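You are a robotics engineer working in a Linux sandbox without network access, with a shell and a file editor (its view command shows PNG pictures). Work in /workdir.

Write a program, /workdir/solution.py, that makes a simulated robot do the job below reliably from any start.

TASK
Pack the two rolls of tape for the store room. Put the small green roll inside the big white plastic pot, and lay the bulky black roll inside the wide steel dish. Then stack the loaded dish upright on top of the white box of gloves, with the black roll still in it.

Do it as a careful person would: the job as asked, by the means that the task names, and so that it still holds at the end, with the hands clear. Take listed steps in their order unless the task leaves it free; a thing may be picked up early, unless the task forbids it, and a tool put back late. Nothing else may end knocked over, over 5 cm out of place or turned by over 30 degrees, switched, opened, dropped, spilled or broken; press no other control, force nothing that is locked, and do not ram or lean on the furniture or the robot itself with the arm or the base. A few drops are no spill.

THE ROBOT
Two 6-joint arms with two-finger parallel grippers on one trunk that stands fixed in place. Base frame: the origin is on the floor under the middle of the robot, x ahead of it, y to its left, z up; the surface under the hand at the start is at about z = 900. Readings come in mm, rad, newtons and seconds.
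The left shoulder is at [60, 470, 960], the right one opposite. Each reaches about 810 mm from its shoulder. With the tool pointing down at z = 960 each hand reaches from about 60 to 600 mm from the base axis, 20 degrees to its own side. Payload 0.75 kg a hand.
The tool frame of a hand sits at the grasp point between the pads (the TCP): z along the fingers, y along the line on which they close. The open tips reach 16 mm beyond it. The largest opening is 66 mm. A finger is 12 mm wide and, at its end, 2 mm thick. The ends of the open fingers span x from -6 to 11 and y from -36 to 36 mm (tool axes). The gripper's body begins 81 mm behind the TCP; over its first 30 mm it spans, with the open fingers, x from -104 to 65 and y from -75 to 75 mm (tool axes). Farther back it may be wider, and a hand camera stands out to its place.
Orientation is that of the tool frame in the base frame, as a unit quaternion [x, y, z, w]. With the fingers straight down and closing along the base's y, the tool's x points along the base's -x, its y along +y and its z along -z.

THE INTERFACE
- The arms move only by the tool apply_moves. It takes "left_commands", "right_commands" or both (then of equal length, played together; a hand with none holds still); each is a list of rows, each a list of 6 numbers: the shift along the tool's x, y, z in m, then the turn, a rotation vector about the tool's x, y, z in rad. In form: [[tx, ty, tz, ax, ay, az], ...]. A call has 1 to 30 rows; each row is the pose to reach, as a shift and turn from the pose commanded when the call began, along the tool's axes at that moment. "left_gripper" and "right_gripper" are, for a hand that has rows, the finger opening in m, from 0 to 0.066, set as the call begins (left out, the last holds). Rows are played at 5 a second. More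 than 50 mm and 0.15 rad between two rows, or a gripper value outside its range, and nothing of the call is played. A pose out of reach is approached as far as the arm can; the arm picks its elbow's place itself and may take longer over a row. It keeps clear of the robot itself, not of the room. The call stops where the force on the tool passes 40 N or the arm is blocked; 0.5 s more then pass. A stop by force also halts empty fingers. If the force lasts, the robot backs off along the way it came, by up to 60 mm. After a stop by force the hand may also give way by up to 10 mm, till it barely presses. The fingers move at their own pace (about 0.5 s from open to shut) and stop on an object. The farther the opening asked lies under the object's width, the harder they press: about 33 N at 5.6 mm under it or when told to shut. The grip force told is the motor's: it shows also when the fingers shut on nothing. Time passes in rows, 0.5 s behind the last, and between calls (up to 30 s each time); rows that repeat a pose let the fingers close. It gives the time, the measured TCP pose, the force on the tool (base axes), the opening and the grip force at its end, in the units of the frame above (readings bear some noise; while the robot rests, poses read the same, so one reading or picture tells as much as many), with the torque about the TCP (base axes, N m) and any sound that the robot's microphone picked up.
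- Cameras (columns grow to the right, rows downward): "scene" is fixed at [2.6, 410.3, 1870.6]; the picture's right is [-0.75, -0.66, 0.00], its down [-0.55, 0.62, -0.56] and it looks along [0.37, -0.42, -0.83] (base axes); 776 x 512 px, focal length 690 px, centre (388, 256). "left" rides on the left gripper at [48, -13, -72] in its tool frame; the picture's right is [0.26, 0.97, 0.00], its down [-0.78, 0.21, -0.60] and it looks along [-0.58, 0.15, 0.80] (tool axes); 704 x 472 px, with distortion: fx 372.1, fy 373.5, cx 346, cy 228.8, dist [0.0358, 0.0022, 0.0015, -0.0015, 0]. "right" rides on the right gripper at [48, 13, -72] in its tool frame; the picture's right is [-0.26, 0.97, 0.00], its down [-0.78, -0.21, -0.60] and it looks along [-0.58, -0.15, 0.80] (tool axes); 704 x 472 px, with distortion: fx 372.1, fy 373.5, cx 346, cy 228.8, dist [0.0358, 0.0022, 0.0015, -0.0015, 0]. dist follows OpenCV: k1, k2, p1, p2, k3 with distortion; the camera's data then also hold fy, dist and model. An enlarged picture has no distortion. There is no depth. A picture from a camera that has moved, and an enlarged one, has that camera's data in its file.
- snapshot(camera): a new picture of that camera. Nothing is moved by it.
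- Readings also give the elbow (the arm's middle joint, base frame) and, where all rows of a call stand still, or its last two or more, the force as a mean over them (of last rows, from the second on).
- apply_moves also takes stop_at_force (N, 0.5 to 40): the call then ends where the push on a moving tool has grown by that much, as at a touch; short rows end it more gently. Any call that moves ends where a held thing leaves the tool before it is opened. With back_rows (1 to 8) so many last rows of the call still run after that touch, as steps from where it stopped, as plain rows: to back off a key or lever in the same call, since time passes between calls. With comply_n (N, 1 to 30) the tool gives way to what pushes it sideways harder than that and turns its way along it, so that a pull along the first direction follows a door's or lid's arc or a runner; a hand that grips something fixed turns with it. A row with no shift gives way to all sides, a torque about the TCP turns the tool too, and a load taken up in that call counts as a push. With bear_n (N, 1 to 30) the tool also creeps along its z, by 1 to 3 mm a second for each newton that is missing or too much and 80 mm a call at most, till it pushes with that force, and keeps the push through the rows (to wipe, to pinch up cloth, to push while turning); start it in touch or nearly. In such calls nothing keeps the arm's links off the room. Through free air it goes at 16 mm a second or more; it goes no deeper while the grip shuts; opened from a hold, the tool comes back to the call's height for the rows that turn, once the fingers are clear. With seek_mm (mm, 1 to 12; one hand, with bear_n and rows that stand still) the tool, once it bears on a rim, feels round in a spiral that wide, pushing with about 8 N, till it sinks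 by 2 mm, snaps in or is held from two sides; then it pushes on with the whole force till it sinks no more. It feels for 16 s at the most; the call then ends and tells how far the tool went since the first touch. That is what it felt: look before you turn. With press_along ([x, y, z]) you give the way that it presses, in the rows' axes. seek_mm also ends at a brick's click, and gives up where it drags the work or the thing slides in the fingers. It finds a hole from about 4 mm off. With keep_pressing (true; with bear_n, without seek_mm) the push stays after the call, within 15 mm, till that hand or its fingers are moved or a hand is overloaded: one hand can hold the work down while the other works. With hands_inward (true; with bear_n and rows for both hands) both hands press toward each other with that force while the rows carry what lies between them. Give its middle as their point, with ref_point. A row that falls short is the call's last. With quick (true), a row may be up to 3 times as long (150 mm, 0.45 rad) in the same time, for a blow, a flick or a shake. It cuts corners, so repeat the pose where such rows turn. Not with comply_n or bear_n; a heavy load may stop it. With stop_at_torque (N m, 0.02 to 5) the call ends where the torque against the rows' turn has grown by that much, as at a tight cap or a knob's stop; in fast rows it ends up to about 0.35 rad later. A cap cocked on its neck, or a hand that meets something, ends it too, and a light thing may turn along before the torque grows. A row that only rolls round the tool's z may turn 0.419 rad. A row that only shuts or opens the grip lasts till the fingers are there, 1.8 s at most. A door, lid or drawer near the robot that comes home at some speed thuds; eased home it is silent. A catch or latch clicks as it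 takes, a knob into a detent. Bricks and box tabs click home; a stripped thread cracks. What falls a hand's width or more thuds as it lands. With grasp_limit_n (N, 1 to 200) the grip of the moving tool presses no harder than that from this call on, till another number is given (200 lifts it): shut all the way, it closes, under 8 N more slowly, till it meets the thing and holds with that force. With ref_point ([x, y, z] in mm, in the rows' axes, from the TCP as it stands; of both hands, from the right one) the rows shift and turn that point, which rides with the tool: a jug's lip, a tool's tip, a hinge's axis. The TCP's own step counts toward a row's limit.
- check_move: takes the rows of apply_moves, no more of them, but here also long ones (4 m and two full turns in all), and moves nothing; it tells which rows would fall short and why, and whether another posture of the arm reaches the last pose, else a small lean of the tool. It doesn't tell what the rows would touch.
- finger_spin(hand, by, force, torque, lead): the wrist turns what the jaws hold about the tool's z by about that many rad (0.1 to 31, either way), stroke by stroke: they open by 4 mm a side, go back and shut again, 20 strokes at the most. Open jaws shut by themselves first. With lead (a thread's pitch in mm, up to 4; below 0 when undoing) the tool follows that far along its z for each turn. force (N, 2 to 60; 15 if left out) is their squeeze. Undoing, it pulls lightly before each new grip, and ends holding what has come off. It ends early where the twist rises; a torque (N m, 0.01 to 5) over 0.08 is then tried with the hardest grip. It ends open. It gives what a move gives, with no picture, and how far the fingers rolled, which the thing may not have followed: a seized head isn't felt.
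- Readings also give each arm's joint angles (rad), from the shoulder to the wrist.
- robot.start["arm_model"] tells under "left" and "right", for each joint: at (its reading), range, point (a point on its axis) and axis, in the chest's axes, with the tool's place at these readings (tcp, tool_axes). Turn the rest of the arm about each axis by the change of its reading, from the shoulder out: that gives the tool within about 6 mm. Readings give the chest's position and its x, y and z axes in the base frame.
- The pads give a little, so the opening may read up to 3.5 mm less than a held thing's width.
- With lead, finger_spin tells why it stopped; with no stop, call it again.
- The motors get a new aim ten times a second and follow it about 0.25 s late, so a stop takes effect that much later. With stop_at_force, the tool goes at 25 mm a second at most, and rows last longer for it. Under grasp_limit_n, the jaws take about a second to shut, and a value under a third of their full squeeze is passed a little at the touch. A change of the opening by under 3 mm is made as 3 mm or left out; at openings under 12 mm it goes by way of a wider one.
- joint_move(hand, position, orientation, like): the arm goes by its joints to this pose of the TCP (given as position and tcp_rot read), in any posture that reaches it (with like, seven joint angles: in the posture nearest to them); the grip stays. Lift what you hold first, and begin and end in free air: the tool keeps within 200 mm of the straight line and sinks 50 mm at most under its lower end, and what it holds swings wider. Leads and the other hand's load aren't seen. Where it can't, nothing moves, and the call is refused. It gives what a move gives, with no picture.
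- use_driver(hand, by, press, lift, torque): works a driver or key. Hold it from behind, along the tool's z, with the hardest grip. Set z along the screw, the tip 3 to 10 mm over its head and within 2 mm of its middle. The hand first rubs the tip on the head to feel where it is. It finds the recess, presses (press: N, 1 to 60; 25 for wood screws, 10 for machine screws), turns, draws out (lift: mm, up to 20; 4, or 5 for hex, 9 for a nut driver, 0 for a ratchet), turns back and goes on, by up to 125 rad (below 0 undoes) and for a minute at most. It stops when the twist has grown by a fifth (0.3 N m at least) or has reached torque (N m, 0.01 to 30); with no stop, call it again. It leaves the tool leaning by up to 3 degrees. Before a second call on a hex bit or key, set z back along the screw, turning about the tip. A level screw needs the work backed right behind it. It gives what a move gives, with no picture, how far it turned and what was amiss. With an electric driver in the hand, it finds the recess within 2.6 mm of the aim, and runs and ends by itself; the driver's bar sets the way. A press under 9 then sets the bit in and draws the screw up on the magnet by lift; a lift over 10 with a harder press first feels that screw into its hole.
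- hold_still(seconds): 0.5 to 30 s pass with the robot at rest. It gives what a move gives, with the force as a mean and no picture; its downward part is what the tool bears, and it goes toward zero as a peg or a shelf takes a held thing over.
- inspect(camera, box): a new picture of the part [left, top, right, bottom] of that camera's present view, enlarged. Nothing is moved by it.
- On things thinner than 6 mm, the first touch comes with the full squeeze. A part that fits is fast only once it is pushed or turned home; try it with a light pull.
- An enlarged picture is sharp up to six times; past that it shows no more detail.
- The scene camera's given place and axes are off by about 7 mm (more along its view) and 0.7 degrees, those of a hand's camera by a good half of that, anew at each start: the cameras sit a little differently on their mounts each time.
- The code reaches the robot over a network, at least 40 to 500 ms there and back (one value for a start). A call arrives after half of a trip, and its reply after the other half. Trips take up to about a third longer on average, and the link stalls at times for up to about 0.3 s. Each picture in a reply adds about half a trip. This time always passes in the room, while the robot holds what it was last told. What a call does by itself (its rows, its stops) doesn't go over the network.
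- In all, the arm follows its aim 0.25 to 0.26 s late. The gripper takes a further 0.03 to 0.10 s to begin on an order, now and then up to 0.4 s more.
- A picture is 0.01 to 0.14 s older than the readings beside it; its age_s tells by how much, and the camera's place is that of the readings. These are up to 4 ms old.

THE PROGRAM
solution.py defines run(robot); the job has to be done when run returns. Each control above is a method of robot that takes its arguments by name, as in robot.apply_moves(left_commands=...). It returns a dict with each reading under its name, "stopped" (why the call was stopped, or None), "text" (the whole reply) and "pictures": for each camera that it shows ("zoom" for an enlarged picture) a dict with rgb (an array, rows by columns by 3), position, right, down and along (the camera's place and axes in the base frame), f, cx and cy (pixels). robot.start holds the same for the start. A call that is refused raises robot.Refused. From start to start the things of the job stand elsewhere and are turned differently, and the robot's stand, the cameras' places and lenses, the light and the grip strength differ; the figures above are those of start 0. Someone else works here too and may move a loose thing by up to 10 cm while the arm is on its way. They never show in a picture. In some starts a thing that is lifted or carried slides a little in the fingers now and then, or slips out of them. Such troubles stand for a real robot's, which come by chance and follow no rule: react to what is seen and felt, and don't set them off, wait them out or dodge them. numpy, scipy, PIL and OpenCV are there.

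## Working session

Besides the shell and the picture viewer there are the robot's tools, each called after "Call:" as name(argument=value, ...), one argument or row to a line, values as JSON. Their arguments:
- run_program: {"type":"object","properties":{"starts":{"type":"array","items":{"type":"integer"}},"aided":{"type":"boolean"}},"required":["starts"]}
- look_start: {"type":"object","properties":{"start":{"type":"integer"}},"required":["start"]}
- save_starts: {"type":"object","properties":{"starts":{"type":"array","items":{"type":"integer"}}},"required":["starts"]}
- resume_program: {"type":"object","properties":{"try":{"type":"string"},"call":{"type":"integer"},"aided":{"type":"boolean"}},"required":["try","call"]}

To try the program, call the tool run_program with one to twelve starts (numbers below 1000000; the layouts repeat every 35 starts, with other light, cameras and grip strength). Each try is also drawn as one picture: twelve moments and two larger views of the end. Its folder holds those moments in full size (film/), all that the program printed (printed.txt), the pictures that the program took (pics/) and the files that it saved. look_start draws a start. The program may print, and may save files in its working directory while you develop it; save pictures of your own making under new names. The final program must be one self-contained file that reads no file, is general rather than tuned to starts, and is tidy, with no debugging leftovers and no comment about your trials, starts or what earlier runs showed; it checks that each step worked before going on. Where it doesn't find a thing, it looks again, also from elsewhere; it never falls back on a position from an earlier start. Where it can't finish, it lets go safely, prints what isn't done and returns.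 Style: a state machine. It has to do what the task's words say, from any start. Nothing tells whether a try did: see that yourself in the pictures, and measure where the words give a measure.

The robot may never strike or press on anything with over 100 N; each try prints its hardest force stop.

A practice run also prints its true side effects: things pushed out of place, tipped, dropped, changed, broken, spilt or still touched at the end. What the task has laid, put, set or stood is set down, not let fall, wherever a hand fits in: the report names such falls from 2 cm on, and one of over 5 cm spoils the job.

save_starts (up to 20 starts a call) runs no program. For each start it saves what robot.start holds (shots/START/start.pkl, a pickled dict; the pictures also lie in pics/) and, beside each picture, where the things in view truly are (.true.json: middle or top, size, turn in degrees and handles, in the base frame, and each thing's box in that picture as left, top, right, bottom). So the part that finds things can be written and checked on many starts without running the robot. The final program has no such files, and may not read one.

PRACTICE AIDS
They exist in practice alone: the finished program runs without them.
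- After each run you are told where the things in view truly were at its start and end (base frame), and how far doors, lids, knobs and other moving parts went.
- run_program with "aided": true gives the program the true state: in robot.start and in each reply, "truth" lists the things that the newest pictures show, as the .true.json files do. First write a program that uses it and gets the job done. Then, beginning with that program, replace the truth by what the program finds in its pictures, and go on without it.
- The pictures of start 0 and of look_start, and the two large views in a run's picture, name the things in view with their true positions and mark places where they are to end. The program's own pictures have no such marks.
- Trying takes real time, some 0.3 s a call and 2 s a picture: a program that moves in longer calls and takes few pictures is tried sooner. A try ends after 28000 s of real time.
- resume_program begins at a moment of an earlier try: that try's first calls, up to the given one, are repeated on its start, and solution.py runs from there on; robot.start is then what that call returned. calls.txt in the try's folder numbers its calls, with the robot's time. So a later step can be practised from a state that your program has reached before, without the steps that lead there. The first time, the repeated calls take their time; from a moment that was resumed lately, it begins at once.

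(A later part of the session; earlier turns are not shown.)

```bash
cd /workdir && cat runs/029_start4230/trace.txt | cut -c1-220 | head -120
```

```text
[0] t0 SURVEY green roll left 
   scene black roll [ 379.6 -183.5  900. ] tilt0.0 q0.89 o0.89 s0.38  TRUE [384.0, -182.0] z900.0 t0
   [3] zoom dish [ 715.7 -184.   900. ] tilt0.0 q0.37 o0.41 s0.65
   [4] zoom dish [601.  -97.3 900. ] tilt0.0 q0.26 o0.32 s0.62
   [4] search dish none
   [5] zoom box of gloves [527.2 124.1 900. ] tilt0.0 q0.72 o0.72 s1.00
   [6] zoom box of gloves [528.3  35.1 900. ] tilt0.0 q0.23 o0.44 s0.76
   scene box of gloves [527.2 124.1 900. ] tilt0.0 q0.72 o0.72 s1.00  TRUE [540.0, 120.0] z900.0 t0
   scene pot [338.  197.3 900. ] tilt0.0 q0.96 o0.96 s0.58  TRUE [348.0, 199.0] z900.0 t0
   [10] zoom dish [ 590.1 -216.9  900. ] tilt0.0 q0.33 o0.37 s0.80
   [11] zoom dish [ 574.3 -397.8  900. ] tilt0.0 q0.30 o0.30 s1.00
   [12] zoom dish [ 588.5 -258.7  900. ] tilt0.0 q0.39 o0.45 s1.00
   [12] search dish none
   [12] search box of gloves none
   [13] zoom pot [705.6 179.2 900. ] tilt0.0 q0.25 o0.30 s0.62
   [13] search pot none
   glass [[537.5 449.4  37.  995. ]] [550.0, 450.0, 947.0]
[13] t12 SEARCH black roll left 
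   [15] hand dish [658.2 189.6 907.4] tilt2.1 q0.55 o0.55 s0.64 near [679. 185. 900.]  TRUE [390.0, 20.0] z900.0 t0
   [15] hand dish [357.1 190.5 870.7] tilt10.1 q0.51 o0.51 s0.19 near [399. 161. 900.]  TRUE [390.0, 20.0] z900.0 t0
   [15] hand dish [617.6 200.8 929.7] tilt4.2 q0.62 o0.62 s0.64 near [614. 203. 900.]  TRUE [390.0, 20.0] z900.0 t0
   [17] hand dish [655.4 189.5 867.5] tilt5.3 q0.61 o0.61 s0.50 near [664. 197. 900.]  TRUE [390.0, 20.0] z900.0 t0
   [17] hand dish [406.7 105.9 914.9] tilt5.6 q0.71 o0.71 s0.29 near [402. 122. 900.]  TRUE [390.0, 20.0] z900.0 t0
   [17] hand dish [631.6 193.4 883.9] tilt4.4 q0.62 o0.62 s0.47 near [620. 194. 900.]  TRUE [390.0, 20.0] z900.0 t0
   [19] hand dish [550.7 173.8 922.4] tilt7.9 q0.67 o0.67 s0.30 near [563. 161. 900.]  TRUE [390.0, 20.0] z900.0 t0
   [19] hand dish [662.8  30.7 897.1] tilt5.8 q0.56 o0.56 s0.71 near [658.  42. 900.]  TRUE [390.0, 20.0] z900.0 t0
   [19] hand dish [713.6 112.2 886. ] tilt3.0 q0.58 o0.58 s0.80 near [703. 116. 900.]  TRUE [390.0, 20.0] z900.0 t0
   [21] hand dish [ 694.1 -281.2  942.1] tilt5.9 q0.45 o0.67 s0.39 near [ 676. -259.  900.]  TRUE [390.0, 20.0] z900.0 t0
   [21] hand dish [ 656.7 -110.9  894.7] tilt4.0 q0.48 o0.53 s0.52 near [ 646. -104.  900.]  TRUE [390.0, 20.0] z900.0 t0
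   [21] hand dish [ 659.  -111.5  891.8] tilt2.5 q0.55 o0.60 s0.51 near [632. -83. 900.]  TRUE [390.0, 20.0] z900.0 t0
   [23] hand dish [382.9  25.7 899.1] tilt0.5 q0.90 o0.90 s0.43 near [381.  24. 900.]  TRUE [390.0, 20.0] z900.0 t0
   [23] hand dish [ 617.8 -205.8  888.6] tilt5.7 q0.63 o0.63 s0.72 near [ 611. -191.  900.]  TRUE [390.0, 20.0] z900.0 t0
   [23] hand dish [ 574.9 -304.5  892.7] tilt3.5 q0.66 o0.66 s0.70 near [ 584. -298.  900.]  TRUE [390.0, 20.0] z900.0 t0
[23] t55 SURVEY black roll left 
   scene dish [ 579.1 -278.2  891. ] tilt0.0 q0.64 o0.64 s1.00  TRUE [390.0, 20.0] z900.0 t0
   [25] search box of gloves none
   [26] zoom pot [704.6 167.1 900. ] tilt0.0 q0.22 o0.22 s0.58
   [27] zoom pot [ 691.1 -469.2  900. ] tilt0.0 q0.25 o0.25 s1.00
   [27] search pot none
   glass [[537.5 449.4  37.  995. ]] [550.0, 450.0, 947.0]
[27] t62 PREVIEW black roll right 
   [29] hand dish [ 621.1 -257.7  882.5] tilt3.0 q0.37 o0.37 s1.00 near [ 579.1 -278.2  891. ]  TRUE [390.0, 20.0] z900.0 t0
   [31] hand dish [ 571.2 -305.5  880.1] tilt6.8 q0.42 o0.42 s1.00 near [ 579.1 -278.2  891. ]  TRUE [390.0, 20.0] z900.0 t0
   [33] hand dish [ 572.7 -252.4  884.8] tilt2.7 q0.42 o0.44 s0.99 near [ 579.1 -278.2  891. ]  TRUE [390.0, 20.0] z900.0 t0
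While laying the black roll inside the dish: the right hand does not see the dish where it was.
[33] t86 RECOVER black roll right 
[34] t90 SURVEY black roll right 
   [37] zoom dish [ 575.5 -397.6  900. ] tilt0.0 q0.38 o0.38 s1.00
   [38] zoom dish [ 578.  -216.4  900. ] tilt0.0 q0.44 o0.44 s0.78
   [39] zoom dish [ 588.5 -258.4  900. ] tilt0.0 q0.36 o0.41 s1.00
   [39] search dish none
   [39] search box of gloves none
   [40] zoom pot [704.7 178.9 900. ] tilt0.0 q0.25 o0.32 s0.62
   [41] zoom pot [ 690.9 -469.3  900. ] tilt0.0 q0.24 o0.24 s1.00
   [41] search pot none
   glass [[537.4 449.5  37.  995. ]] [550.0, 450.0, 947.0]
[41] t95 SEARCH black roll right 
   [43] hand dish [681.7 185.6 894.6] tilt3.6 q0.59 o0.59 s0.64 near [679. 197. 900.]  TRUE [390.0, 20.0] z900.0 t0
   [43] hand dish [348.8 184.  876.1] tilt5.5 q0.57 o0.57 s0.24 near [399. 161. 900.]  TRUE [390.0, 20.0] z900.0 t0
   [43] hand dish [614.  198.3 898. ] tilt2.9 q0.65 o0.65 s0.54 near [611. 203. 900.]  TRUE [390.0, 20.0] z900.0 t0
   [45] hand dish [653.  190.6 868.7] tilt5.2 q0.66 o0.66 s0.49 near [667. 197. 900.]  TRUE [390.0, 20.0] z900.0 t0
   [45] hand dish [372.7 160.1 912.3] tilt8.0 q0.80 o0.80 s0.20 near [378. 164. 900.]  TRUE [390.0, 20.0] z900.0 t0
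   [45] hand dish [623.7 189.8 891.5] tilt1.6 q0.61 o0.61 s0.45 near [620. 191. 900.]  TRUE [390.0, 20.0] z900.0 t0
   [47] hand dish [554.9 173.8 917.2] tilt6.3 q0.60 o0.60 s0.31 near [563. 161. 900.]  TRUE [390.0, 20.0] z900.0 t0
   [47] hand dish [628.   47.1 920. ] tilt4.4 q0.62 o0.62 s0.58 near [655.  45. 900.]  TRUE [390.0, 20.0] z900.0 t0
   [47] hand dish [704.1 115.3 901.2] tilt1.7 q0.53 o0.56 s0.77 near [703. 113. 900.]  TRUE [390.0, 20.0] z900.0 t0
   [49] hand dish [ 703.1 -270.   876. ] tilt4.5 q0.59 o0.62 s0.24 near [ 676. -259.  900.]  TRUE [390.0, 20.0] z900.0 t0
   [49] hand dish [ 656.1 -122.   891.2] tilt1.5 q0.54 o0.65 s0.45 near [ 649. -107.  900.]  TRUE [390.0, 20.0] z900.0 t0
   [49] hand dish [ 641.2 -100.   907. ] tilt1.7 q0.52 o0.59 s0.49 near [626. -83. 900.]  TRUE [390.0, 20.0] z900.0 t0
   [51] hand dish [382.8  25.5 899.2] tilt0.8 q0.89 o0.89 s0.43 near [381.  24. 900.]  TRUE [390.0, 20.0] z900.0 t0
   [51] hand dish [ 642.1 -229.2  931.8] tilt3.4 q0.66 o0.71 s0.55 near [ 611. -191.  900.]  TRUE [390.0, 20.0] z900.0 t0
[51] t141 SURVEY black roll left 
   [54] zoom dish [ 578.2 -260.5  900. ] tilt0.0 q0.38 o0.38 s1.00
   [55] zoom dish [ 575.5 -397.3  900. ] tilt0.0 q0.44 o0.44 s1.00
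   [56] search dish none
   [57] zoom pot [325.7 120.2 900. ] tilt0.0 q0.49 o0.49 s0.32
   [58] zoom pot [389.4  32.4 900. ] tilt0.0 q0.23 o0.23 s0.78
   [59] zoom pot [706.2 179.1 900. ] tilt0.0 q0.21 o0.23 s1.00
   [59] search pot none
   glass [[537.6 449.2  37.  995. ]] [550.0, 450.0, 947.0]
[59] t148 PREVIEW black roll right 
   [61] hand dish [ 643.5 -283.3  907.7] tilt5.4 q0.29 o0.33 s0.97 near [ 626.8 -225.7  910.1]  TRUE [390.0, 20.0] z900.0 t0
   [63] hand dish [ 589.2 -136.4  913.1] tilt8.2 q0.29 o0.43 s0.52 near [ 626.8 -225.7  910.1]  TRUE [390.0, 20.0] z900.0 t0
   [65] hand dish [ 618.1 -265.8  913.9] tilt13.7 q0.40 o0.43 s0.66 near [ 626.8 -225.7  910.1]  TRUE [390.0, 20.0] z900.0 t0
While laying the black roll inside the dish: the right hand does not see the dish where it was.
[65] t169 RECOVER black roll right 
[66] t174 SURVEY black roll right 
   [70] zoom dish [ 539.6 -135.1  900. ] tilt0.0 q0.37 o0.38 s0.41
   [71] zoom dish [ 577.7 -398.2  900. ] tilt0.0 q0.42 o0.42 s1.00
   [72] zoom dish [ 589.5 -257.9  900. ] tilt0.0 q0.28 o0.33 s1.00
   [72] search dish none
   [72] search box of gloves none
   [73] zoom pot [708.2 177.6 900. ] tilt0.0 q0.30 o0.36 s0.64
   [74] zoom pot [ 691.2 -469.3  900. ] tilt0.0 q0.25 o0.25 s1.00
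   [74] search pot none
   glass [[537.4 449.3  37.  995. ]] [550.0, 450.0, 947.0]
[74] t182 SEARCH black roll right 
   [76] hand dish [643.7 191.2 917. ] tilt1.8 q0.67 o0.67 s0.62 near [679. 185. 900.]  TRUE [390.0, 20.0] z900.0 t0
[76] t194 SURVEY black roll left 
   [79] zoom dish [ 580.  -260.1  900. ] tilt0.0 q0.37 o0.37 s1.00
   [80] zoom dish [ 576.7 -398.3  900. ] tilt0.0 q0.36 o0.36 s1.00
   [81] search dish none
   [82] zoom pot [325.6 119.8 900. ] tilt0.0 q0.48 o0.48 s0.31
   [83] zoom pot [391.1  26.4 900. ] tilt0.0 q0.24 o0.24 s0.78
   [83] search pot none
   glass [[537.5 449.3  37.  995. ]] [550.0, 450.0, 947.0]
[83] t201 PREVIEW black roll left 
   [85] hand dish [575.3 173.3 909.1] tilt12.1 q0.53 o0.60 s0.47 near [643.3 200.  912.2]  TRUE [390.0, 20.0] z900.0 t0
   scene dish [599.7 204.2 909.1] tilt0.0 q0.77 o0.85 s0.46  TRUE [390.0, 20.0] z900.0 t0
   shift [-24.4 -30.9   0. ]
[86] t213 PICK black roll left 
   plan 3026 Stance(azimuth=0, side=1, pitch=-36)
   [88] hand black roll [ 384.2 -176.6  892.5] tilt1.7 q0.95 o0.95 s1.00 near [ 355.2 -214.4  900. ]  TRUE [384.0, -182.0] z900.0 t0
   [90] zoom dish [ 380.7 -262.6  900. ] tilt0.0 q0.49 o0.49 s0.35
   [91] zoom dish [300.3 -53.6 900. ] tilt0.0 q0.32 o0.32 s0.35
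   [92] zoom dish [ 345.8 -161.4  900. ] tilt0.0 q0.35 o0.35 s0.34
   [92] search dish none
While laying the black roll inside the dish: the dish is no longer where it was.
[92] t219 RECOVER black roll left 
[93] t224 SURVEY black roll left 
```

```bash
cd /workdir && wc -l src/*.py && cat src/a_head.py src/d_bench.py
```

```text
   61 src/a_head.py
  572 src/b_vision.py
  272 src/c_arm.py
  196 src/d_bench.py
  393 src/e_plan.py
  438 src/f_job.py
 1932 total
"""Pack two rolls of tape: green into the pot, black into the dish, the dish onto the glove box.

Units are mm and degrees in the base frame.  Things are found by fitting their known shapes to
edges in the pictures: coarsely with the scene camera, finely with the camera of the working hand.
"""
from contextlib import suppress
from copy import copy
from dataclasses import dataclass, replace
from enum import Enum, auto
from functools import cached_property
from itertools import product

import cv2
import numpy as np
from scipy.ndimage import maximum_filter1d
from scipy.optimize import least_squares
from scipy.spatial.transform import Rotation as Rot

UP = np.array([0.0, 0.0, 1.0])
BENCH_Z = 900.0
OPEN = 66.0


def pairwise(items):
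    return zip(items, items[1:])


def unit(v):
    return v / np.linalg.norm(v, axis=-1, keepdims=True)


def heading(degrees):
    a = np.radians(degrees)
    return np.stack([np.cos(a), np.sin(a), np.zeros_like(a)], axis=-1)


def bearing(v):
    return float(np.degrees(np.arctan2(v[1], v[0])))


def apart(a, b):
    """Horizontal distance."""
    return np.linalg.norm(np.asarray(a)[..., :2] - np.asarray(b)[..., :2], axis=-1)


def angle_between(a, b):
    return float(np.degrees(np.arccos(np.clip(unit(a) @ unit(b), -1, 1))))


def turn_onto(a, b):
    """The shortest rotation that takes direction a to direction b."""
    axis = np.cross(unit(a), unit(b))
    return Rot.from_rotvec(axis / (np.linalg.norm(axis) + 1e-12) * np.radians(angle_between(a, b)))


def yaw(degrees):
    return Rot.from_euler("z", degrees, degrees=True)


class Trouble(Exception):
    """A step has not worked; the text tells what was seen or felt."""


# ------------------------------------------------------------------------------------- bench

WORK_AREA = np.array([(x, y, BENCH_Z + 20) for x in range(260, 661, 50) for y in range(-480, 481, 60)])


class Bench:
    """Where the things are, kept up to date with the scene camera.

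    That camera's mounting is uncertain, so it is shifted till it agrees with the working hand.
    """

    def __init__(self, link, arms):
        self.link, self.arms = link, arms
        self.places = {}
        self.in_scene, self.first_seen, self.found_by_hand = {}, {}, set()
        self.not_there, self.failed_grasps = [], []
        self.shift, self.paired = np.zeros(3), False
        self.clutter = self.glass = np.zeros((0, 4))
        self.scene = View(link.robot.start["pictures"]["scene"])

    @property
    def dish_loaded(self):
        roll, dish = self.places.get(BLACK), self.places.get(DISH)
        return bool(roll and dish and apart(roll.foot, dish.foot) < 60)

    def looks_of(self, shape):
        return BLACK_FACE if shape is BLACK and self.dish_loaded else shape

    def forget(self, *shapes):
        for shape in shapes:
            self.places.pop(shape, None)
            self.in_scene.pop(shape, None)
            self.found_by_hand.discard(shape)

    def columns(self, without=()):
        """The known things as upright cylinders."""
        columns = [np.zeros((0, 4))]
        for shape, place in self.places.items():
            if shape not in without:
                middles = place.to_base(shape.columns[:, :3] * (1, 1, 0))
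                columns.append(np.column_stack([middles[:, :2], shape.columns[:, 2],
                                                place.foot[2] + shape.columns[:, 3]]))
        return np.vstack(columns)

    def in_front_of(self, shape, place, eye):
        """The other things that may hide part of a thing from an eye."""
        def distance(s, p):
            return np.linalg.norm(p.at(s.height) - eye)

        return [p.to_base(s.hull) for s, p in self.places.items()
                if s is not shape and (s, shape) != (DISH, BLACK) and place.foot[2] < p.foot[2] + s.height - 15
                and (distance(s, p) < distance(shape, place) or (s, shape) == (BLACK, DISH))]

    def pair(self, shape, by_hand):
        """Shift the scene camera, and all that it has seen, so that it sees a thing where the hand does.

        Unless the camera sees the thing at this moment, a wide difference means that the thing was moved.
        """
        in_view = shape in self.refresh([shape])
        if shape in self.in_scene:
            error = (by_hand.foot - self.in_scene[shape].foot) * (1, 1, 0)
            if np.linalg.norm(self.shift + error) < 48 and (in_view or not self.paired or np.linalg.norm(error) < 22):
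                self.shift, self.paired = self.shift + error, True
                self.in_scene, self.first_seen = ({s: p.moved(error) for s, p in places.items()}
                                                  for places in (self.in_scene, self.first_seen))
                self.clutter, self.glass = self.clutter + (*error, 0), self.glass + (*error, 0)
                self.places.update(self.in_scene)
            else:
                del self.in_scene[shape]
        self.places[shape] = by_hand

    def refresh(self, shapes, load=()):
        """Check that things are still in their places and search for those that are not; gives those seen."""
        self.scene = View(self.link.call("snapshot", camera="scene")["pictures"]["scene"])
        self.scene.origin += self.shift
        robot = [solid for arm in self.arms for solid in arm.solids(arm.pose)] + list(load)
        seen = []
        for shape in shapes:
            known = self.in_scene.get(shape) or self.places.get(shape)
            fit = known and self._fit(self.scene, robot, shape, known, 10 if shape in self.in_scene else 30)
            if not (fit and fit.quality > 0.55 and fit.seen > 0.3):
                fit = self._search(robot, shape, known)
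            if fit:
                if not known or fit.seen > 0.6 or (fit.quality > 0.7 and apart(fit.foot, known.foot) > 30):
                    self._note(shape, fit)
                elif apart(fit.foot, known.foot) > 15:
                    continue
                seen.append(shape)
            elif known and shape not in self.found_by_hand and self._share_in_view(robot, shape, known) > 0.7:
                self.forget(shape)
        if self.dish_loaded and self.places[BLACK] is self.in_scene.get(BLACK):
            floor = self.places[DISH].foot[2] + DISH.floor
            self.places[BLACK] = self.in_scene[BLACK] = self._along_sight(self.places[BLACK], BLACK, floor)
        return seen

    def map_clutter(self):
        view = self.scene.without([solid for arm in self.arms for solid in arm.solids(arm.pose)], 20)
        self.clutter = clutter(self._without_known(view))
        self.map_glass(view)

    def map_glass(self, view):
        view = self._without_known(view)
        for place in survey(view, BEAKER):
            fit = locate(view, BEAKER, place, 6, 4.0, 1.0)
            if fit and fit.quality > 0.6 and fit.seen > 0.25 and self._has_room(BEAKER, fit):
                self.glass = BEAKER.columns + (*fit.at(BEAKER.height)[:2], 0, BENCH_Z)
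                return

    def hidden_by(self, arm, pose):
        """The share of the work area and of the known things that an arm would hide from the scene camera."""
        points = np.vstack([WORK_AREA, *(place.to_base(shape.hull) for shape, place in self.places.items())])
        return 1 - self.scene.without(arm.solids(pose), 25).sees(self.scene.project(points)).mean()

    def _without_known(self, view):
        return view.without([place.to_base(shape.hull) for shape, place in self.places.items()], 8)

    def _masked(self, view, robot, shape, place):
        return view.without(robot, 8 if self.paired else 15).without(self.in_front_of(shape, place, view.origin), 2)

    def _share_in_view(self, robot, shape, place):
        view = self._masked(self.scene, robot, shape, place)
        return view.sees(view.project(place.to_base(shape.hull[shape.hull[:, 2] > 0]))).mean()

    def _fit(self, view, robot, shape, near, span):
        fit = locate(self._masked(view, robot, shape, near), self.looks_of(shape), replace(near, up=UP), span, 4.0, 0.7)
        return fit and self._along_sight(replace(fit, up=UP), shape, near.foot[2])

    def _along_sight(self, place, shape, height):
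        """The place that looks the same to the scene camera, but stands at another height."""
        sight = place.at(shape.height) - self.scene.origin
        return place.moved(sight * (height - place.foot[2]) / sight[2])

    def _zoom(self, shape, place):
        pixels = self.scene.project(place.to_base(shape.hull))
        size = np.array(self.scene.usable.shape[::-1])
        half = size * min(max(0.75 * (np.ptp(pixels, axis=0) / size).max(), 0.09), 0.45)
        middle = np.clip((pixels.min(axis=0) + pixels.max(axis=0)) / 2, half, size - half)
        box = [int(v) for v in (*(middle - half), *(middle + half))]
        view = View(self.link.call("inspect", camera="scene", box=box)["pictures"]["zoom"], self.scene.white)
        view.origin += self.shift
        return view

    def _has_room(self, shape, place):
        others = self.columns(without=(shape, BLACK, DISH) if shape in (BLACK, DISH) else (shape,))
        return room(place.at(15)[None], others)[0] > 0.5 * shape.radius

    def _search(self, robot, shape, known):
        """Look for a thing all over the bench and on the box, and make sure of it in an enlarged picture."""
        view, candidates = self.scene.without(robot, 8), []
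        if shape is DISH and BLACK in self.places:
            view = view.without([self.places[BLACK].to_base(BLACK.hull)], 2)
        for height in [BENCH_Z] + [BENCH_Z + BOX.height] * (shape in (GREEN, BLACK, DISH)):
            for place in survey(view, BLACK_FACE if shape is BLACK else shape, height):
                place = self._resting(shape, place)
                if place and self._has_room(shape, place):
                    candidates.append(self._fit(self.scene, robot, shape, place, 6))
        best = None
        for place in sorted(filter(None, candidates), key=lambda p: -p.quality)[:3]:
            if place.quality > 0.3 and not (best and best.quality > 0.72):
                fit = self._fit(self._zoom(shape, place), robot, shape, place, 10)
                if fit and self._credible(shape, fit, known) and not (best and best.quality > fit.quality):
                    best = fit
        return best

    def _credible(self, shape, fit, known):
        """A fit far from the last known place, or where a hand has looked in vain, has to be a better one."""
        in_vain = any(s is shape and apart(p.foot, fit.foot) < 25 for s, p in self.not_there)
        far = known and apart(known.foot, fit.foot) > 150
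        return fit.seen > 0.3 and fit.quality > (0.75 if in_vain or far else 0.58)

    def doubt(self, shape):
        """A hand has looked for a thing in vain, so drop its place, and distrust a weak fit there from now on."""
        place = self.places[shape]
        if place is self.in_scene.get(shape) and place.quality < 0.75:
            self.not_there.append((shape, place))
        self.forget(shape)

    def _resting(self, shape, place):
        """A candidate at the height of what would bear it there, or None where it would float."""
        if shape is BLACK and DISH in self.places:
            inside = self._along_sight(place, shape, self.places[DISH].foot[2] + DISH.floor)
            if apart(inside.foot, self.places[DISH].foot) < 20:
                return inside
        on_box = BOX in self.places and room(place.at(-10)[None], self.columns(without=set(self.places) - {BOX}))[0] < 0
        return place if on_box or place.foot[2] < BENCH_Z + 20 else None

    def _note(self, shape, fit):
        self.first_seen.setdefault(shape, fit)
        self.found_by_hand.discard(shape)
        before = self.in_scene.get(shape) or self.places.get(shape)
        if shape not in self.in_scene or apart(fit.foot, before.foot) > 6:
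            self.in_scene[shape] = fit
        if before is None or apart(fit.foot, before.foot) > 6:
            self.places[shape] = fit
```

```bash
cd /workdir && cat src/f_job.py
```

```text
# ----------------------------------------------------------------------------- state machine

class State(Enum):
    SURVEY = auto()
    SEARCH = auto()
    PREVIEW = auto()
    PICK = auto()
    CARRY = auto()
    AIM = auto()
    SET_DOWN = auto()
    CHECK = auto()
    RECOVER = auto()
    PUT_BACK = auto()
    ABANDON = auto()
    FINISH = auto()
    END = auto()


LOOKOUTS = [(220, 330), (330, 330), (440, 330), (440, 150), (330, 150), (220, 150)]
TRIES_FOR_AN_ERRAND = 8


class Job:
    """Works through the errands in their order.  Each state's method returns the next state."""

    def __init__(self, robot):
        self.link = Link(robot)
        self.arms = [Arm(self.link, name) for name in ("left", "right")]
        self.bench = Bench(self.link, self.arms)
        self.errands = [GreenIntoPot(), BlackIntoDish(), DishOntoBox()]
        self.pot_aside = PotAside()
        self.done = set()
        self.setbacks = {errand: 0 for errand in (*self.errands, self.pot_aside)}
        self.errand, self.arm = self.errands[0], self.arms[0]
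        self.stance = self.load = self.origin = self.doubted = None

    def run(self):
        state = State.SURVEY
        while state is not State.END:
            try:
                state = getattr(self, state.name.lower())()
            except Trouble as trouble:
                print(f"While {self.errand.words}: {trouble}.")
                self.setbacks[self.errand] += 1
                if self.setbacks[self.errand] < TRIES_FOR_AN_ERRAND + 4:
                    state = State.RECOVER
                else:
                    state = State.END if state in (State.ABANDON, State.FINISH) else State.ABANDON
        missing = [errand.words for errand in self.errands if errand not in self.done]
        print("Not done: " + "; ".join(missing) + "." if missing else "All done.")

    @property
    def planner(self):
        return Planner(self.bench, self.arm)

    # The states.

    def survey(self):
        """Clear the scene camera's view, see where everything is, and take up the first errand left."""
        _, black, dish = self.errands
        if not self.bench.first_seen:
            self.bench.refresh(self.loose_things())
        self.park()
        self.bench.refresh(self.loose_things())
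        self.bench.map_clutter()
        if not self.bench.dish_loaded:
            self.done -= {black, dish}
        left = [e for e in self.errands if e not in self.done and self.setbacks[e] < TRIES_FOR_AN_ERRAND]
        if not left or (left[0] is dish and black not in self.done):
            return State.END
        self.errand = left[0]
        if not {self.errand.thing, self.errand.target} <= set(self.bench.places):
            return State.SEARCH
        self.arm = min(self.arms, key=lambda arm: Planner(self.bench, arm).picking(self.errand)[0])
        return State.PREVIEW

    def search(self):
        """Look with the hands for what the scene camera has not found."""
        errand, places = self.errand, self.bench.places
        self.setbacks[errand] += 1
        arms = sorted(self.arms, key=lambda arm: apart(arm.shoulder, places[errand.target].foot)
                      if errand.target in places else 0)
        self.arm = arms[0]
        if errand.target is POT and POT in places and self.see_green_in_pot():
            self.done.add(errand)
            return State.SURVEY
        for self.arm in arms:
            for x, y in LOOKOUTS:
                self.arm.travel(self.arm.within_reach(Pose(np.array([x, y * self.arm.side, CRUISE_Z + 110]), DOWN)))
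                view = self.arm.view()
                for shape in {errand.thing, errand.target} - set(places):
                    self.discover(view, shape)
                if {errand.thing, errand.target} <= set(places):
                    return State.SURVEY
            self.park()
        self.setbacks[errand] += 1
        raise Trouble("a thing is nowhere to be seen")

    def preview(self):
        """Measure a landmark with the empty hand, and bring the scene camera into line with that hand."""
        errand = self.errand
        _, picking, leaving = self.planner.picking(errand)
        for shape, stance in ((errand.thing, picking), (errand.target, leaving)):
            if shape is errand.landmark or (shape is errand.target and not self.scene_vouches_for(shape)):
                self.bench.pair(shape, self.look_at(shape, errand.grip.rotation(stance)))
        return State.CHECK if errand.seems_done(self.bench) else State.PICK

    def pick(self):
        """Look from afar and from close by, pinch the thing's wall, and lift it a little."""
        arm, errand, grip = self.arm, self.errand, self.errand.grip
        _, self.stance, _ = self.planner.picking(errand)
        place = self.look_at(errand.thing, grip.rotation(self.stance))
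        self.bench.refresh([shape for shape in self.loose_things() if shape not in errand.carried])
        self.require(errand.target)
        cost, self.stance, _ = self.planner.picking(errand)
        if cost > CRAMPED and self.can_make_room():
            self.errand = self.pot_aside
            return State.PICK
        if cost > IMPOSSIBLE:
            raise Trouble(f"the {errand.thing.name} is out of reach")
        self.bench.failed_grasps.append(grip.pose(place, self.stance))
        arm.travel(grip.pose(place, self.stance, grip.depth + 30))
        place = self.measure(errand.thing, 14)
        if place is None:
            raise Trouble(f"the {errand.thing.name} is no longer under the hand")

        entry = grip.pose(place, self.stance, grip.depth + 14)
        arm.move(entry, step=6.0, gap=grip.entry_gap)
        arm.settle(entry)
        place = place.moved(self.last_look(errand.carried[-1]))
        *way_in, pinch = (grip.pose(place, self.stance, off) for off in (grip.depth + 3, grip.depth - 6, 7, 0))
        if not arm.feel_way([*way_in, pinch], grip.back(self.stance)):
            arm.settle(pinch)
        elif arm.pose.position[2] > pinch.position[2] + 8:
            raise Trouble(f"a finger has met the top of the {errand.thing.name}")
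        arm.set_gap(0.0)
        if not grip.holds(arm.gap):
            raise Trouble(f"the fingers have not closed on the wall of the {errand.thing.name}")

        self.origin, self.bench.failed_grasps = place, []
        self.stance = replace(self.stance, held=pinch.place_in_tool(place))
        errand.picked_at(self.bench, place)
        self.load = np.vstack([pinch.to_tool(self.bench.places[s].to_base(s.hull)) for s in errand.carried])
        self.bench.forget(*errand.carried)
        for _ in range(3):
            if arm.pose.position[2] < pinch.position[2] + 18:
                arm.move(pinch.moved(38 * UP), step=6.0)
        self.require_hold()
        return State.PUT_BACK if errand is self.pot_aside else State.CARRY

    def carry(self):
        """Bring the load to the target, so far aside that the hand's camera can see past it."""
        errand = self.errand
        self.see_hold()
        self.watch_with_load(self.loose_things())
        cost, self.stance = self.planner.placing(errand, self.stance, self.load)
        if cost > IMPOSSIBLE:
            raise Trouble(f"the {errand.target.name} is out of reach")
        self.step_aside(0.33)
        return State.AIM

    def aim(self):
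        """Make sure that the target has stayed in its place, and line the load up with it.

        If neither camera sees it, the load is put back for a clear look, but only once for the same place.
        """
        errand, places = self.errand, self.bench.places
        before = places[errand.target]
        self.see_hold()
        seen = self.see_target()
        if not seen:
            self.step_aside(0.6)
            seen = self.see_target()
        if not seen and not (self.doubted and apart(self.doubted.foot, before.foot) < 20):
            self.doubted = before
            raise Trouble(f"the {errand.target.name} is not seen under the hand")
        if apart(before.foot, places[errand.target].foot) > 20:
            self.setbacks[errand] += 1
            return State.CARRY if self.setbacks[errand] < TRIES_FOR_AN_ERRAND else State.RECOVER
        hover = errand.pose(self.arm, places[errand.target], self.stance, errand.hover)
        self.convey(hover)
        self.arm.settle(hover)
        return State.SET_DOWN

    def set_down(self):
        """Lower the load till it is borne, let go, and draw the fingers out."""
        arm, errand, target = self.arm, self.errand, self.bench.places[self.errand.target]
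        over, final = (errand.pose(arm, target, self.stance, height) for height in (errand.hover, 0))
        descent = [errand.pose(arm, target, self.stance, height) for height in errand.descent]
        touched = arm.feel_way(descent, UP, errand.weight)
        self.require_hold()
        left = arm.pose.position[2] - final.position[2]
        if not (errand.arrived(touched, left) or (touched and self.see_roll_seated())):
            arm.move(over, step=8.0, lean=errand.may_lean)
            raise Trouble(f"the {errand.thing.name} has not come to rest at the height expected")
        self.let_go(errand.way_out(arm, target, self.stance))
        errand.expect(self.bench)
        return State.CHECK

    def check(self):
        """See with the hand's camera that the thing lies where it belongs."""
        errand = self.errand
        if self.see_green_in_pot() if errand.target is POT else self.see_dish_in_order() or self.see_dish_in_order():
            self.done.add(errand)
            return State.FINISH if len(self.done) == len(self.errands) else State.SURVEY
        if errand.seems_done(self.bench):
            self.setbacks[errand] += 1
            return State.PICK if self.setbacks[errand] < TRIES_FOR_AN_ERRAND else State.SURVEY
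        raise Trouble(f"the {errand.thing.name} is not where it belongs")

    def recover(self):
        """After a trouble, set down what the hand still holds, or free the empty hand, and begin anew."""
        arm, grip = self.arm, self.errand.grip
        self.link.call("hold_still", seconds=1.5)
        if self.load is not None and grip.holds(arm.gap):
            return State.PUT_BACK
        self.load = None
        if self.stance and arm.pose.position[2] < CRUISE_Z - 20:
            arm.set_gap(max(arm.gap + 6, grip.release_gap))
            arm.move(arm.pose.moved(40 * grip.back(self.stance)), step=8.0, lean=True)
        return State.SURVEY

    def put_back(self):
        """Return the load to a free spot at or near the place where it was picked."""
        arm, errand, grip = self.arm, self.errand, self.errand.grip
        spot, self.stance = self.planner.free_spot(errand, self.origin, self.stance, self.load)
        self.convey(grip.pose(spot.moved(45 * UP), self.stance))
        arm.feel_way([grip.pose(spot.moved(h * UP), self.stance) for h in range(30, -19, -4)], UP, errand.weight)
        self.let_go([arm.pose.moved(grip.back(self.stance) * (grip.depth + 30))])
        return State.SURVEY

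    def abandon(self):
        """Out of tries, lower what the hand holds till it is borne, and let go."""
        if self.load is not None:
            here = self.arm.pose
            drop = here.to_base(self.load)[:, 2].min() - BENCH_Z
            with suppress(Trouble):
                self.arm.feel_way([here.moved(-h * UP) for h in np.arange(5, drop + 15, 5)], UP, self.errand.weight)
            self.let_go([self.arm.pose.moved(50 * UP)])
        return State.FINISH

    def finish(self):
        self.park()
        return State.END

    # Moving.

    def park(self):
        for arm in self.arms:
            pose = Planner(self.bench, arm).parking()
            if np.linalg.norm(arm.pose.position - pose.position) > 30:
                arm.travel(pose)

    def convey(self, goal):
        waypoints = self.planner.route(self.errand, goal, self.load)
        self.arm.move(*waypoints, step=self.errand.speed, turn_step=5.0, lean=self.errand.may_lean)
        self.require_hold()

    def step_aside(self, share):
        """Take the load to where the hand's camera sees a share of the target."""
        self.convey(self.planner.glance(self.errand, self.stance, self.load, self.view_past_load(), share))

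    def let_go(self, way_out):
        self.arm.set_gap(max(self.errand.grip.release_gap, self.arm.gap + 6))
        self.load = None
        self.arm.move(*way_out, step=8.0)

    # Checking.

    def require(self, *shapes):
        for shape in shapes:
            if shape not in self.bench.places:
                raise Trouble(f"the {shape.name} is no longer where it was")

    def require_hold(self):
        if not self.errand.grip.holds(self.arm.gap):
            raise Trouble(f"the {self.errand.thing.name} has slipped from the fingers")

    def can_make_room(self):
        aside = self.pot_aside
        return self.errand is not aside and self.setbacks[aside] < 3 and aside.may_free(self.bench, self.errand.thing)

    # Looking.

    def loose_things(self):
        """What the scene camera can be expected to see."""
        hidden = list(self.errand.carried) if self.load is not None else []
        hidden += [GREEN] if self.errands[0] in self.done else []
        return [shape for shape in (BLACK, DISH, BOX, POT, GREEN) if shape not in hidden]

    def scene_vouches_for(self, shape):
        return self.bench.paired and shape in self.bench.refresh([shape])

    def look_at(self, shape, like):
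        """Measure a thing from above; where that fails, from another side and over a wider span."""
        self.require(shape)
        place = None
        for pose, span in zip(self.planner.viewpoints(shape, like), (50, 110, 110)):
            self.arm.travel(pose)
            place = self.measure(shape, span)
            if place and self.arm.camera.measured:
                break
        if place is None:
            self.bench.doubt(shape)
            raise Trouble(f"the {self.arm.name} hand does not see the {shape.name} where it was")
        if not len(self.bench.glass):
            self.bench.map_glass(self.arm.view())
        return place

    def measure(self, shape, span):
        """Fit a thing in a picture of the empty hand, and level the arm by it; gives None if it is not there.

        A loaded dish is found by way of its roll.
        """
        arm, places = self.arm, self.bench.places
        view = arm.view()
        first = BLACK if shape is DISH and self.bench.dish_loaded else shape
        fits = {first: self.spot(view, first, places[first], span)}
        if fits[first] is None:
            return None
        if first is not shape:
            fits[DISH] = self.dish_round(view, fits[BLACK], span)
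            if fits[DISH] is None:
                return None
        clear = fits[first].quality > 0.65 and fits[first].seen > 0.4
        if clear and fits[first].tilt < (4.5 if arm.levelled and first is not shape else 9.0):
            turn = arm.level_by(fits[first].up)
            fits = {s: fit.swung(turn, arm.pose.position) for s, fit in fits.items()}
        places.update(fits)
        return places[shape]

    def last_look(self, shape):
        """From just over a thing, how far it lies from its noted place."""
        place, view = self.bench.places[shape], self.arm.view()
        view = view.without(self.bench.in_front_of(shape, place, view.origin), 2)
        fit = refine(view, BLACK_FACE if shape is BLACK else shape, place, 5.0, 0.7)
        if fit.seen > 0.15 and (fit.outline < 0.4 or apart(fit.foot, place.foot) > 7):
            raise Trouble(f"the {shape.name} has moved under the hand")
        return (fit.at(shape.height) - place.at(shape.height)) * (fit.outline > 0.85 and fit.seen > 0.3)

    def spot(self, view, shape, near, span):
        view = view.without(self.bench.in_front_of(shape, near, view.origin), 2)
        place = self.arm.find(view, self.bench.looks_of(shape), near, span)
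        return place if place and place.quality > 0.5 and place.seen * place.quality > 0.13 else None

    def dish_round(self, view, roll, span):
        """The dish in which a roll has just been seen."""
        places, view = self.bench.places, view.without([roll.to_base(BLACK.hull)], 2)
        offset = (places[DISH].foot - places[BLACK].foot) * (1, 1, 0) if span < 20 else np.zeros(3)
        near = replace(roll, foot=roll.at(-DISH.floor) + offset)
        fit = locate(view, DISH, near, 4 if span < 20 else 8, 1.0, 0.5)
        if fit and fit.quality > 0.6 and fit.seen > 0.15:
            return fit
        return near if span < 20 else self.spot(view, DISH, replace(near, up=UP), 30)

    def discover(self, view, shape):
        for candidate in survey(view, shape):
            place = self.spot(view, shape, candidate, 30)
            if place and place.quality > 0.65 and place.seen > 0.5:
                turn = turn_onto(place.up, UP) if place.tilt < 9 else Rot.identity()
                self.bench.places[shape] = place.swung(turn, self.arm.pose.position)
                self.bench.found_by_hand.add(shape)
                return

    def see_hold(self):
        """The black roll may turn or slide in the fingers, so see how it sits there now."""
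        if self.errand.thing is not BLACK:
            return
        pose, view = self.arm.pose, self.arm.view()
        before, hinge = pose.place_in_base(self.stance.held), pose.rotation.apply([0.0, 1.0, 0.0])
        guesses = [before.swung(Rot.from_rotvec(turn * hinge, degrees=True), pose.position).moved(-sag * before.up)
                   for turn in (0, -8, 8, -16, 16, -24, 24) for sag in (0, 7)]
        fit = max((refine(view, BLACK_FACE, guess, 8.0, 10.0) for guess in guesses), key=lambda fit: fit.outline)
        changed = angle_between(fit.up, before.up) > 4 or np.linalg.norm(fit.foot - before.foot) > 4
        if changed and fit.outline > 0.8 and fit.seen > 0.25:
            self.stance = replace(self.stance, held=pose.place_in_tool(fit))
            self.load = self.stance.held.to_base(BLACK.hull)

    def view_past_load(self):
        view = self.arm.view().without([self.arm.pose.to_base(self.load)], 4)
        view.credit_for_hidden = 0.9
        return view

    def see_target(self):
        """Tells whether the loaded hand, or else the scene camera, sees the target.

        The pot shows well enough past the load to improve the aim.
        """
        shape, places = self.errand.target, self.bench.places
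        aim = places[shape]
        fit = locate(self.view_past_load(), shape, aim, 28, 4.0, 1.0, aim.turn + np.array(shape.turn_play))
        off = apart(fit.foot, aim.foot) if fit and fit.seen > 0.1 else np.inf
        if off < self.errand.leeway and fit.quality > (0.38 if off < 15 else 0.53):
            if shape is POT:
                places[shape] = aim.moved((fit.at(POT.height) - aim.foot) * (1, 1, 0))
            return True
        return shape in self.watch_with_load([shape])

    def see_green_in_pot(self):
        pot = self.bench.places[POT]
        floor = pot.to_base(np.vstack([ring(radius, POT.floor + GREEN.height) for radius in range(10, 50, 5)]))
        for pose in self.planner.viewpoints(POT, self.arm.pose.rotation)[:3]:
            self.arm.travel(pose)
            view = self.arm.view()
            pixels = view.project(floor)
            if ((view.sample(view.tones["green"], pixels) > 0.12) & view.sees(pixels)).mean() > 0.06:
                return True
        return False

    def see_dish_in_order(self):
        self.look_at(DISH, self.arm.pose.rotation)
        return self.errand.is_done(self.bench)

    def see_roll_seated(self):
        """Tells whether the hand sees the black roll flat and at its final height, though the load has slid."""
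        errand = self.errand
        if BLACK not in errand.carried:
            return False
        height = self.bench.places[errand.target].foot[2] + errand.rest + DISH.floor * (errand.thing is DISH)
        middle = self.arm.pose.to_base(self.load).mean(axis=0)
        fit = locate(self.arm.view(), BLACK_FACE, Place(np.append(middle[:2], height), UP), 16, 8.0, 4.0)
        return bool(fit and fit.quality > 0.55 and fit.seen > 0.15 and fit.tilt < 7 and fit.foot[2] < height + 10)

    def watch_with_load(self, shapes):
        """Refresh the places with the scene camera; gives the things seen."""
        target, places = self.errand.target, self.bench.places
        before = places[target]
        seen = self.bench.refresh(shapes, [self.arm.pose.to_base(self.load)])
        self.require(target)
        if places[target] is not before and places[target].seen < 0.6:
            raise Trouble(f"the {target.name} has been moved and is half hidden")
        return seen


def run(robot):
    Job(robot).run()
```

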